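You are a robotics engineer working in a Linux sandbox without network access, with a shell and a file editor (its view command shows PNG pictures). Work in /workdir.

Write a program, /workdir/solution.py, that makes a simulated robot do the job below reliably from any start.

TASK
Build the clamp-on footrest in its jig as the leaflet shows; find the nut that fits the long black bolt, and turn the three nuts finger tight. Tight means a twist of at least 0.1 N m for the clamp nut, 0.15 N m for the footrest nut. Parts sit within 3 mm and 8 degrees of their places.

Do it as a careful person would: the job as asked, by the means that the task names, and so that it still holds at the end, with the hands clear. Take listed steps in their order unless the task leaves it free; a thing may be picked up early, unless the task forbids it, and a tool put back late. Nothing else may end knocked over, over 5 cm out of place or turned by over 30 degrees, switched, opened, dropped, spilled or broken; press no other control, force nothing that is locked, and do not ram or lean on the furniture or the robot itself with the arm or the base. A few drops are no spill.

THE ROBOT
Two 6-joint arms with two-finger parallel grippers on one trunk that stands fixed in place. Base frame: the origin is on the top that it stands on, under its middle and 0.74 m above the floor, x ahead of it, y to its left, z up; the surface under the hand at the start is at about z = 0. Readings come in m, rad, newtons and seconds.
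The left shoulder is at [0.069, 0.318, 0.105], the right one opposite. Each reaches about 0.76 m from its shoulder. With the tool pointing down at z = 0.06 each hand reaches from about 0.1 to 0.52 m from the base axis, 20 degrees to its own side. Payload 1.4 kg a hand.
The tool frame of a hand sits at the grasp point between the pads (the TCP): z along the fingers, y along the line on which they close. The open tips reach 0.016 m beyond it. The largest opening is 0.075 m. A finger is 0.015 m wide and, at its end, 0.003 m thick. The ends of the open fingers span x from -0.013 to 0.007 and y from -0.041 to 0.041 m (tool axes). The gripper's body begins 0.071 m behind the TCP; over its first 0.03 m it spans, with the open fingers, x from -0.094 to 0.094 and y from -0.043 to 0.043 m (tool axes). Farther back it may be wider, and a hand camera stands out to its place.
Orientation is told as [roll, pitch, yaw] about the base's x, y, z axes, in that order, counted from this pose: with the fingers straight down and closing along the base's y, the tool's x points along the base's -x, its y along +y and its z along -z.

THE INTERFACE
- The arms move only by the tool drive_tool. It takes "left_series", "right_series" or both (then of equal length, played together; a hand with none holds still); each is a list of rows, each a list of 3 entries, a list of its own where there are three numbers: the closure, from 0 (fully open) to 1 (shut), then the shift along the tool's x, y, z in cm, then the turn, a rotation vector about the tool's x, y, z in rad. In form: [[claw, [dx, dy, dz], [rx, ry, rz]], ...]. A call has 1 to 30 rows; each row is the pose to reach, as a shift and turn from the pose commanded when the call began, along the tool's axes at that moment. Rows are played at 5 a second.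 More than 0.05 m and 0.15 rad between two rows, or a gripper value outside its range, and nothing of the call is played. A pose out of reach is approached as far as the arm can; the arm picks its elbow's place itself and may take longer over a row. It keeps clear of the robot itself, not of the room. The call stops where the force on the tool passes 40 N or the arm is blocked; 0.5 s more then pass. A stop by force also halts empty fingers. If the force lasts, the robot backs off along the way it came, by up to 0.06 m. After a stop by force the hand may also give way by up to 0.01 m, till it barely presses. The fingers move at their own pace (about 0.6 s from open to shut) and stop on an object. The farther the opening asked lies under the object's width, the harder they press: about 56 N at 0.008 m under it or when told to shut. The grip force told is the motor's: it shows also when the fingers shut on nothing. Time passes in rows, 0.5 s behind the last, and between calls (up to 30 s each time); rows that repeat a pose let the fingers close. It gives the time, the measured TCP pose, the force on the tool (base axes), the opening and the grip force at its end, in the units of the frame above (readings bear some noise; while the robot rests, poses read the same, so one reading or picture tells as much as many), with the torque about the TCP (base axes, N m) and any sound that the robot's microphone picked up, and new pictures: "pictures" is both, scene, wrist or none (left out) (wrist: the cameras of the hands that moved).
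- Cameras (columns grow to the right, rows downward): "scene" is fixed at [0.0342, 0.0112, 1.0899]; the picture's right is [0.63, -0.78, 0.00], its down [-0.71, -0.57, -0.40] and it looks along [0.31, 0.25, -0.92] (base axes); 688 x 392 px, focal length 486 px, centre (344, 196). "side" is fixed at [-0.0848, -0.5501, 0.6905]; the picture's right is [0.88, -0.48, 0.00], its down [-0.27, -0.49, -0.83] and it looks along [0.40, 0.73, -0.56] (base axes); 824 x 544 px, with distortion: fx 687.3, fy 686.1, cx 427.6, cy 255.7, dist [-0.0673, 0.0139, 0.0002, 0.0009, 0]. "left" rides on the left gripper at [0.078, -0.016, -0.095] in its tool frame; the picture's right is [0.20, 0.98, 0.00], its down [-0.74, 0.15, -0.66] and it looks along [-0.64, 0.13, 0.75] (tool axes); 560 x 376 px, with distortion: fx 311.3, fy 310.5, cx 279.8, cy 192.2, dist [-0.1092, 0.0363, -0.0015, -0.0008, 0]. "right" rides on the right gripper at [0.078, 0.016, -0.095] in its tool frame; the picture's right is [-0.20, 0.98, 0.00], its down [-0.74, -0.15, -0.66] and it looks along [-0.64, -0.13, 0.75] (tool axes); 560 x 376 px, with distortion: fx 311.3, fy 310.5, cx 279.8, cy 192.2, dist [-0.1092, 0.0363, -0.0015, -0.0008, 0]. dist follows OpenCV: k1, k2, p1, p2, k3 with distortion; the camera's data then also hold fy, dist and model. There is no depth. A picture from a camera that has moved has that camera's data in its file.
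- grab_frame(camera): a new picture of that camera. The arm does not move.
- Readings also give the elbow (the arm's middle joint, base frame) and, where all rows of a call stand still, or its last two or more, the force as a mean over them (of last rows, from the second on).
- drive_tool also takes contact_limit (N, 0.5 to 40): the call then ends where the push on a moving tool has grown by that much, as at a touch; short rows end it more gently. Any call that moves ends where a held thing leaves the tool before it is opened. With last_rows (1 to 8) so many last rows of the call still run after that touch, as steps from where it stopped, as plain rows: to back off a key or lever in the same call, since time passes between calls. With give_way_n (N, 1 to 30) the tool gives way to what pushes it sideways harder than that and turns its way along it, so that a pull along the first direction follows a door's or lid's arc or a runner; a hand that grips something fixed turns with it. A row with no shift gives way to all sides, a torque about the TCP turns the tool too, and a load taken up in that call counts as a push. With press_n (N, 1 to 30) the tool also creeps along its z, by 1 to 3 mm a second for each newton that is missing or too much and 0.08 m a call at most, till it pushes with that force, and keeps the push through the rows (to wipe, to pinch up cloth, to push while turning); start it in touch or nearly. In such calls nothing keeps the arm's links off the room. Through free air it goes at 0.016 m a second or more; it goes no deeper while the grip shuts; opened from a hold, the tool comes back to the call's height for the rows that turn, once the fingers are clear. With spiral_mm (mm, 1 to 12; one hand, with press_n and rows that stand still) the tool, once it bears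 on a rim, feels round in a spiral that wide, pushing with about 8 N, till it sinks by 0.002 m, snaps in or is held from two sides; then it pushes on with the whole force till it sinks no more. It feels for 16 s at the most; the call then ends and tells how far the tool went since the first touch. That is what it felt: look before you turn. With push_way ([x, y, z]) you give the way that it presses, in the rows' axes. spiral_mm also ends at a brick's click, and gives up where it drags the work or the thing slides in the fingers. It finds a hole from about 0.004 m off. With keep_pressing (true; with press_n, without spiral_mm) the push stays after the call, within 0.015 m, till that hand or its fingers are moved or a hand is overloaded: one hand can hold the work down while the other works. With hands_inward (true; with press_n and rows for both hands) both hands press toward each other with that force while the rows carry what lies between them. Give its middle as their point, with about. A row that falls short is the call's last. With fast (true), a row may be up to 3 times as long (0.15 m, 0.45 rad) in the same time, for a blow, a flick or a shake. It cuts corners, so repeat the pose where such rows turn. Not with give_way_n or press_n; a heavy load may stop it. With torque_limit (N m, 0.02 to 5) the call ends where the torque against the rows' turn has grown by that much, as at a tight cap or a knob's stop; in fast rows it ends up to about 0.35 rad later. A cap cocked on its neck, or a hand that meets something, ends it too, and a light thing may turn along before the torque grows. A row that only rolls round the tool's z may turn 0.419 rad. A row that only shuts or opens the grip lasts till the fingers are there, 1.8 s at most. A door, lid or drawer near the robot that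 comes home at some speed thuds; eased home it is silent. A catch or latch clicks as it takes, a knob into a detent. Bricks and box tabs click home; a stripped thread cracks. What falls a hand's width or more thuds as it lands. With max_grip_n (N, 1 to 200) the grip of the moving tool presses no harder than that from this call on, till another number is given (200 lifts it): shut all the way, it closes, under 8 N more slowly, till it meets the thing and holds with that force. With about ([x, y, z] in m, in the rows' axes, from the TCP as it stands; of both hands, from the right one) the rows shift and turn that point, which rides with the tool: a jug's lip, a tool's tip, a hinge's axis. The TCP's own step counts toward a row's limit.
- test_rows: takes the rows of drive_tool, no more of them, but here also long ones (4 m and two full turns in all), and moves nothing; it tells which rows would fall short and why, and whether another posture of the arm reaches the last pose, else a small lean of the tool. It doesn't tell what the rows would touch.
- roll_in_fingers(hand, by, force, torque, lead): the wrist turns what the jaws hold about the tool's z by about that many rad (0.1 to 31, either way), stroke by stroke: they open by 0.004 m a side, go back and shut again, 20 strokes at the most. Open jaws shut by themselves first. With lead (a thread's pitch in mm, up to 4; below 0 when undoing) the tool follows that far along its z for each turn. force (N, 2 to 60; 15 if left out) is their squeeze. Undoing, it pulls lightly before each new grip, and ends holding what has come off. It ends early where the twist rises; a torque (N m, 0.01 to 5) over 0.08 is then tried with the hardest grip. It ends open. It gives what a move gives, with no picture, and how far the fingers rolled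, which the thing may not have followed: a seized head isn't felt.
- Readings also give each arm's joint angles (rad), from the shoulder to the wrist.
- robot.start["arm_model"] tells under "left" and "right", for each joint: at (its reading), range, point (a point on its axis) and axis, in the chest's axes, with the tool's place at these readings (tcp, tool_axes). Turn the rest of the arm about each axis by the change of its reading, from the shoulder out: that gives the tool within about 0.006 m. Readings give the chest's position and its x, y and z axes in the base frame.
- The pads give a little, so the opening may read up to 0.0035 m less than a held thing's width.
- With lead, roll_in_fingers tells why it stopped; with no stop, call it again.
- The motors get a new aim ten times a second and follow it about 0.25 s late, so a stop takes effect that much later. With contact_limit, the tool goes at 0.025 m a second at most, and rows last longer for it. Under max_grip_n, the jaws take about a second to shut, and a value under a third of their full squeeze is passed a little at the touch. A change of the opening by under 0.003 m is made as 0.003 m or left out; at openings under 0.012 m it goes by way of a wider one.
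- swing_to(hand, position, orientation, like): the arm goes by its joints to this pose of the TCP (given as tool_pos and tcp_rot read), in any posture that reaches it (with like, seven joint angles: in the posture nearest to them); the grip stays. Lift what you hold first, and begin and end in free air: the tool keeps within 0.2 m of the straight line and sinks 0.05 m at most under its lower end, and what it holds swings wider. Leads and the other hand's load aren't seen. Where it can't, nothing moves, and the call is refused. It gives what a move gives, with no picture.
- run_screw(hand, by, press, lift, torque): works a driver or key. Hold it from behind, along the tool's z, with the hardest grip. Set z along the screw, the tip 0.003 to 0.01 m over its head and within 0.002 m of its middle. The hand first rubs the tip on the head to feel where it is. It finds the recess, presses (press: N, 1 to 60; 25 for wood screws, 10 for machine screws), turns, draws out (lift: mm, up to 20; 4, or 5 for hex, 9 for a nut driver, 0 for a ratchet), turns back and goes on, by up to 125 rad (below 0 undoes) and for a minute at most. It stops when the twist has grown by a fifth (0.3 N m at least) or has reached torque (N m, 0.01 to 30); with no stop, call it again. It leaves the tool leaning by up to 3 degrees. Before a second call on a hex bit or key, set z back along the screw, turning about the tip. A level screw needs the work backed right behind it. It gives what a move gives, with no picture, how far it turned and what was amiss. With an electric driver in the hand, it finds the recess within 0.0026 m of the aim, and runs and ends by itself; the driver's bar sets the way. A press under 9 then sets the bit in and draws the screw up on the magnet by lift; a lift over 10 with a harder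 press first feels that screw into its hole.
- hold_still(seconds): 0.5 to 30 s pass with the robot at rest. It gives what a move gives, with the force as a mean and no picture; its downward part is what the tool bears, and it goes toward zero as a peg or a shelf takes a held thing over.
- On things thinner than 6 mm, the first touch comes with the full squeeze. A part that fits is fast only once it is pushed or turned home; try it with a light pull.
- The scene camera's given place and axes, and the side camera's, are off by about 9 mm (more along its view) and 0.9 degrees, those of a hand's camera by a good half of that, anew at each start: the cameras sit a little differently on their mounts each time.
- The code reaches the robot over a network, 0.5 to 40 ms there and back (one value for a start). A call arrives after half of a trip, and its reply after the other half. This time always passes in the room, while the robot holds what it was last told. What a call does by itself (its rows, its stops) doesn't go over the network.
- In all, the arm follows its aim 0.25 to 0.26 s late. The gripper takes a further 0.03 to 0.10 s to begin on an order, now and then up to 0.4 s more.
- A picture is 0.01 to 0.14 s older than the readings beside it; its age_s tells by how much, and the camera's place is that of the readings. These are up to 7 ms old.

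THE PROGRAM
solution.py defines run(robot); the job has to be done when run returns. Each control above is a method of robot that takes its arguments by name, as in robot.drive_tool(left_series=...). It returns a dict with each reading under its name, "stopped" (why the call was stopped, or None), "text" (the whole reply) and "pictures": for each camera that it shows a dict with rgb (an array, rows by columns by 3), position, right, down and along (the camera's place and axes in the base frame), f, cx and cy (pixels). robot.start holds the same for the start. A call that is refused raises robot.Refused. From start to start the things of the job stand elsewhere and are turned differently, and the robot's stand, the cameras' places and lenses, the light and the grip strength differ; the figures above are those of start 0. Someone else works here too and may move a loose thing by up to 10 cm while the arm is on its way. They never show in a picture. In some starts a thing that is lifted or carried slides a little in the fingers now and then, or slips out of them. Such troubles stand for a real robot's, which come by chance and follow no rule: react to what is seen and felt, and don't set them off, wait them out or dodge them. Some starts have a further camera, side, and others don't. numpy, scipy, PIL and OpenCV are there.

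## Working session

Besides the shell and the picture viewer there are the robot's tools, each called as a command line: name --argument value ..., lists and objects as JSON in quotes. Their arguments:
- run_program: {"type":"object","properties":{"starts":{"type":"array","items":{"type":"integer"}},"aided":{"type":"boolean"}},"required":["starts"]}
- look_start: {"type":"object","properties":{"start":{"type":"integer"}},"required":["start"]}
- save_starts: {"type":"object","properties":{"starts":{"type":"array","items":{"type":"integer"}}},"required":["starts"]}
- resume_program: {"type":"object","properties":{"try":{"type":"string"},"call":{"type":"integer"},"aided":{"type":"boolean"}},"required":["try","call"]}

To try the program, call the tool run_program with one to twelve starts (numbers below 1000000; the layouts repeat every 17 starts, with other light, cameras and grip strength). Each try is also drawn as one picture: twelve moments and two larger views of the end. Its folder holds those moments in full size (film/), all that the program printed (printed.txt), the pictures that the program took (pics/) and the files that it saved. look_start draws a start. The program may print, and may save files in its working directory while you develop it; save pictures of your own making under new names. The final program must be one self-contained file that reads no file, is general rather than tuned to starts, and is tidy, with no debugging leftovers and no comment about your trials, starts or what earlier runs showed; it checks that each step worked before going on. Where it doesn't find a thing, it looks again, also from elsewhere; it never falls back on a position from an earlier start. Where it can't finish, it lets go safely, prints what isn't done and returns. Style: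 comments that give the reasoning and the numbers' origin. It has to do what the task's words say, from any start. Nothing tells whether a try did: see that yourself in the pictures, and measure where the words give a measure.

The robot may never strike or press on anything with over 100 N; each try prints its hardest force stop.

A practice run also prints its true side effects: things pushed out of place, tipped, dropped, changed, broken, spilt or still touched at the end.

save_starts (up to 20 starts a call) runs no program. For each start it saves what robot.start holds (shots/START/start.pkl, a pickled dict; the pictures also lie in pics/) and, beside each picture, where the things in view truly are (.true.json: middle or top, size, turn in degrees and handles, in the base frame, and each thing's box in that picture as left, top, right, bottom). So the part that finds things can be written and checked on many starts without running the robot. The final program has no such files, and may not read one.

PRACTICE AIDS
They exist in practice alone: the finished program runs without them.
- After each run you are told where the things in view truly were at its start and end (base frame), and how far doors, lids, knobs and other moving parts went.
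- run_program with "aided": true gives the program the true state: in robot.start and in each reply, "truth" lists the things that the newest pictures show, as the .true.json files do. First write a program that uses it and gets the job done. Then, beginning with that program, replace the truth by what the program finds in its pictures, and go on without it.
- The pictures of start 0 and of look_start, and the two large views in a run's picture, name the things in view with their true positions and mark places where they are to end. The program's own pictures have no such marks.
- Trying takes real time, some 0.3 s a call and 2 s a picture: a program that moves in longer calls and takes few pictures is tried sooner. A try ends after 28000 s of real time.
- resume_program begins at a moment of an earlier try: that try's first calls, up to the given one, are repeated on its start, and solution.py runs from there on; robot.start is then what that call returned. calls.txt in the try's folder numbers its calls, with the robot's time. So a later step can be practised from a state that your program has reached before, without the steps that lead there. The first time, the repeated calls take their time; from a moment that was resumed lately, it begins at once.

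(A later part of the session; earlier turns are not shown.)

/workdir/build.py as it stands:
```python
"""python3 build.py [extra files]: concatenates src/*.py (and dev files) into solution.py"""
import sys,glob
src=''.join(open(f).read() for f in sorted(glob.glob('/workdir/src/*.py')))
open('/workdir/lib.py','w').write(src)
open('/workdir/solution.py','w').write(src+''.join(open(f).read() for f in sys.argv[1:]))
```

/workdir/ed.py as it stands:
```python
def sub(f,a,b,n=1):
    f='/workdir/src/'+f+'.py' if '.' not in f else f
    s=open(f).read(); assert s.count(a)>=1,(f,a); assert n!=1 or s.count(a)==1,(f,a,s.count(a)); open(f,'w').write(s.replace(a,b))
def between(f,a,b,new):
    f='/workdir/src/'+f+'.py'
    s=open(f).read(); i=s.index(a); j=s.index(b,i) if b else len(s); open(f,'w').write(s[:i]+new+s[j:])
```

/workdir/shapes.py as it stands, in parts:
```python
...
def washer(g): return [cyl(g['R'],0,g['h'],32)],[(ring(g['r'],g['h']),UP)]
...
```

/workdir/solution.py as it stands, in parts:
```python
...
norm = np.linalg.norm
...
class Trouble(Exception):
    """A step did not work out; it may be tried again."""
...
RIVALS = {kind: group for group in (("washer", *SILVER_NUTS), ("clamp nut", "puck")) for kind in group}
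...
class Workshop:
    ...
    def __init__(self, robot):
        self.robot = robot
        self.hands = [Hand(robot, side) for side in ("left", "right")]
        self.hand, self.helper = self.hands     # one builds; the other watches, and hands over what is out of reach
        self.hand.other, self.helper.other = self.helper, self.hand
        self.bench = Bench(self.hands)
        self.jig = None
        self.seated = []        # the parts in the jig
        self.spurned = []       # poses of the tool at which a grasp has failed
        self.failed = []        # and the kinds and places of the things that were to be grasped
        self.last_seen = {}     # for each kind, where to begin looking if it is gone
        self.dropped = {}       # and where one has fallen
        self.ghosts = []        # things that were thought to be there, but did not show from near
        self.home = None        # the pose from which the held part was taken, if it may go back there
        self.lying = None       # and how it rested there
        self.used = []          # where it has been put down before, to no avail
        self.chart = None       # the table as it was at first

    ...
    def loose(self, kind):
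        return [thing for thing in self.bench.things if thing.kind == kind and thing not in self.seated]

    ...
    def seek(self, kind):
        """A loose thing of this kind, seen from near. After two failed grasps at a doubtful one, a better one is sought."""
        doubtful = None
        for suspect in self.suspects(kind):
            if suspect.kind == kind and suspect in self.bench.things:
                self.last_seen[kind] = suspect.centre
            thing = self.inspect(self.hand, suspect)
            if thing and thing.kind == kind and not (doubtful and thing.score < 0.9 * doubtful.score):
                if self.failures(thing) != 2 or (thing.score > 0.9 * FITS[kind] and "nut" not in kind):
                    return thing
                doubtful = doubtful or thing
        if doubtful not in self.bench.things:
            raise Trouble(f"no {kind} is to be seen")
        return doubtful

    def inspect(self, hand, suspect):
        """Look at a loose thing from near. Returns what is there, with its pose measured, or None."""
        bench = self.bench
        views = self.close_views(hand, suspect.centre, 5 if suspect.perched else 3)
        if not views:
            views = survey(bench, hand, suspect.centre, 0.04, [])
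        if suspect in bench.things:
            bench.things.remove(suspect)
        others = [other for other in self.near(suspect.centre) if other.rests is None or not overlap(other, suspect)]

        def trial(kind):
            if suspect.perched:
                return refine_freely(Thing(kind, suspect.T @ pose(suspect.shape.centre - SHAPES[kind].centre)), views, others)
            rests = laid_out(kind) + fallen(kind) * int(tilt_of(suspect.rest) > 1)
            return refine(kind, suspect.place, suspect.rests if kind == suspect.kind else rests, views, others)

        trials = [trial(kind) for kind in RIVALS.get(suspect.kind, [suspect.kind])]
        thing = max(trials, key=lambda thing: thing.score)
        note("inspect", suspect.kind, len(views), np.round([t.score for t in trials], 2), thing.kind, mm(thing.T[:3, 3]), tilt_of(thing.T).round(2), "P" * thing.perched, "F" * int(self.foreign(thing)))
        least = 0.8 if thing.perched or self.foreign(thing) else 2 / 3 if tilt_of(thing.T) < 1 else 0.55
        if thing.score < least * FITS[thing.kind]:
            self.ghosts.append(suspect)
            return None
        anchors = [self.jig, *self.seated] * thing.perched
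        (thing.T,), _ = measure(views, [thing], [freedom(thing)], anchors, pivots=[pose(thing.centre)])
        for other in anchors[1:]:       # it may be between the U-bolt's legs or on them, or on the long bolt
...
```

```bash
cd /workdir && cat > e.py <<'EOF'
from ed import *
sub('j_work','''        self.home = None        # the pose from which''','''        self.ruled_out = []     # kinds that a suspect is no longer compared with
        self.home = None        # the pose from which''')
sub('j_work','''        if doubtful not in self.bench.things:
            raise Trouble(f"no {kind} is to be seen")
        return doubtful
''','''        if doubtful not in self.bench.things:
            if kind == "clamp nut":
                self.doubt_puck()
            raise Trouble(f"no {kind} is to be seen")
        return doubtful

    def doubt_puck(self):
        """A clamp nut's round flange can pass for the puck, so leave it to the fingers to tell them apart from now on.

        The true puck is the washer's block: the one to look at again is the farthest from the washer.
        """
        def from_washer(puck):
            return min((norm(puck.centre - washer.centre) for washer in self.loose("washer")), default=0)

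        pucks = [puck for puck in self.loose("puck") if puck.rests]
        if pucks:
            max(pucks, key=from_washer).sure = False
            self.ruled_out = ["puck"]
''')
sub('j_work','''        trials = [trial(kind) for kind in RIVALS.get(suspect.kind, [suspect.kind])]
''','''        trials = [trial(kind) for kind in RIVALS.get(suspect.kind, [suspect.kind]) if kind not in self.ruled_out]
''')
EOF
python3 e.py && python3 build.py && python3 final.py && diff old/final_049.py solution.py; cp solution.py old/final_051.py; grep -n '"puck"' src/b_shapes.py
```

```text
2873 lines
1943a1944
>         self.ruled_out = []     # kinds that a suspect is no longer compared with
2058a2060,2061
>             if kind == "clamp nut":
>                 self.doubt_puck()
2061a2065,2077
>     def doubt_puck(self):
>         """A clamp nut's round flange can pass for the puck, so leave it to the fingers to tell them apart from now on.
> 
>         The true puck is the washer's block: the one to look at again is the farthest from the washer.
>         """
>         def from_washer(puck):
>             return min((norm(puck.centre - washer.centre) for washer in self.loose("washer")), default=0)
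> 
>         pucks = [puck for puck in self.loose("puck") if puck.rests]
>         if pucks:
>             max(pucks, key=from_washer).sure = False
>             self.ruled_out = ["puck"]
> 
2078c2094
<         trials = [trial(kind) for kind in RIVALS.get(suspect.kind, [suspect.kind])]
---
>         trials = [trial(kind) for kind in RIVALS.get(suspect.kind, [suspect.kind]) if kind not in self.ruled_out]
187:    "puck": Shape([cylinder(10, 0, 10)]),               # the wooden blocks under the bracket and the washer
```

run_program --starts '[205]' --aided true

```text
start 205: the program ran to its end; ended at 2725 s after 1168 calls; force stops 0; side effects: none; picture: runs/051_start205/film.png
truly, at the start (base frame, m): clamp u-bolt middle [0.233, 0.585, 0.033], turned -90.0 degrees; long black footrest bolt middle [0.11, 0.542, 0.053], turned -129.0 degrees; crash bar tube middle [0.45, 0.552, 0.014], turned -168.0 degrees; clamp saddle middle [0.327, 0.663, 0.007], turned -71.0 degrees; footrest bracket middle [0.233, 0.436, 0.013], turned -88.0 degrees; footrest rubber middle [0.407, 0.654, 0.036], turned 130.0 degrees; footrest washer middle [0.456, 0.351, 0.002], turned -81.0 degrees; clamp nut middle [0.355, 0.2, 0.006], turned 100.0 degrees; clamp nut middle [0.186, 0.241, 0.006], turned 103.0 degrees; footrest nut middle [0.151, 0.398, 0.007], turned -30.0 degrees; leaflet middle [0.607, -0.155, 0.133], turned -90.0 degrees; warning bulb middle [0.223, -0.15, 0.016], turned -90.0 degrees; friction plate middle [0.408, -0.535, 0.012], turned -90.0 degrees; warning bulb middle [0.223, -0.108, 0.016], turned -90.0 degrees; warning bulb middle [0.223, -0.066, 0.016], turned -90.0 degrees; large bezel middle [0.343, 0.015, 0.007], turned -90.0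 degrees
truly, at the end (base frame, m): clamp u-bolt middle [0.348, 0.46, 0.043], turned -90.0 degrees; long black footrest bolt middle [0.348, 0.388, 0.099], turned 145.0 degrees; crash bar tube middle [0.347, 0.46, 0.034], turned -90.0 degrees; clamp saddle middle [0.348, 0.46, 0.049], turned -90.0 degrees; footrest bracket middle [0.348, 0.433, 0.059], turned -90.0 degrees; footrest rubber middle [0.348, 0.388, 0.098], turned 152.0 degrees; footrest washer middle [0.348, 0.388, 0.135], turned -29.0 degrees; clamp nut middle [0.348, 0.479, 0.067], turned 25.0 degrees; clamp nut middle [0.348, 0.441, 0.067], turned 129.0 degrees; footrest nut middle [0.348, 0.388, 0.144], turned -23.0 degrees; friction plate middle [0.275, -0.535, 0.012], turned -90.0 degrees; friction plate middle [0.408, -0.535, 0.012], turned -90.0 degrees; lifter plate middle [0.138, -0.646, 0.013], turned -90.0 degrees; oversize nut middle [0.313, 0.305, 0.008], turned -50.0 degrees; undersize nut middle [0.313, 0.245, 0.007], turned -70.0 degrees; friction plate middle [0.141, -0.757, 0.012], turned -90.0 degrees
truly, parts that move: light switch rocker turns from -7 (shut) to 7 (open) degrees: 7 at the start, 7 to 7 on the way, 7 at the end
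Trouble: no clamp nut is to be seen
Trouble: the clamp nut has moved
The footrest is built, and its three nuts are tight.
```

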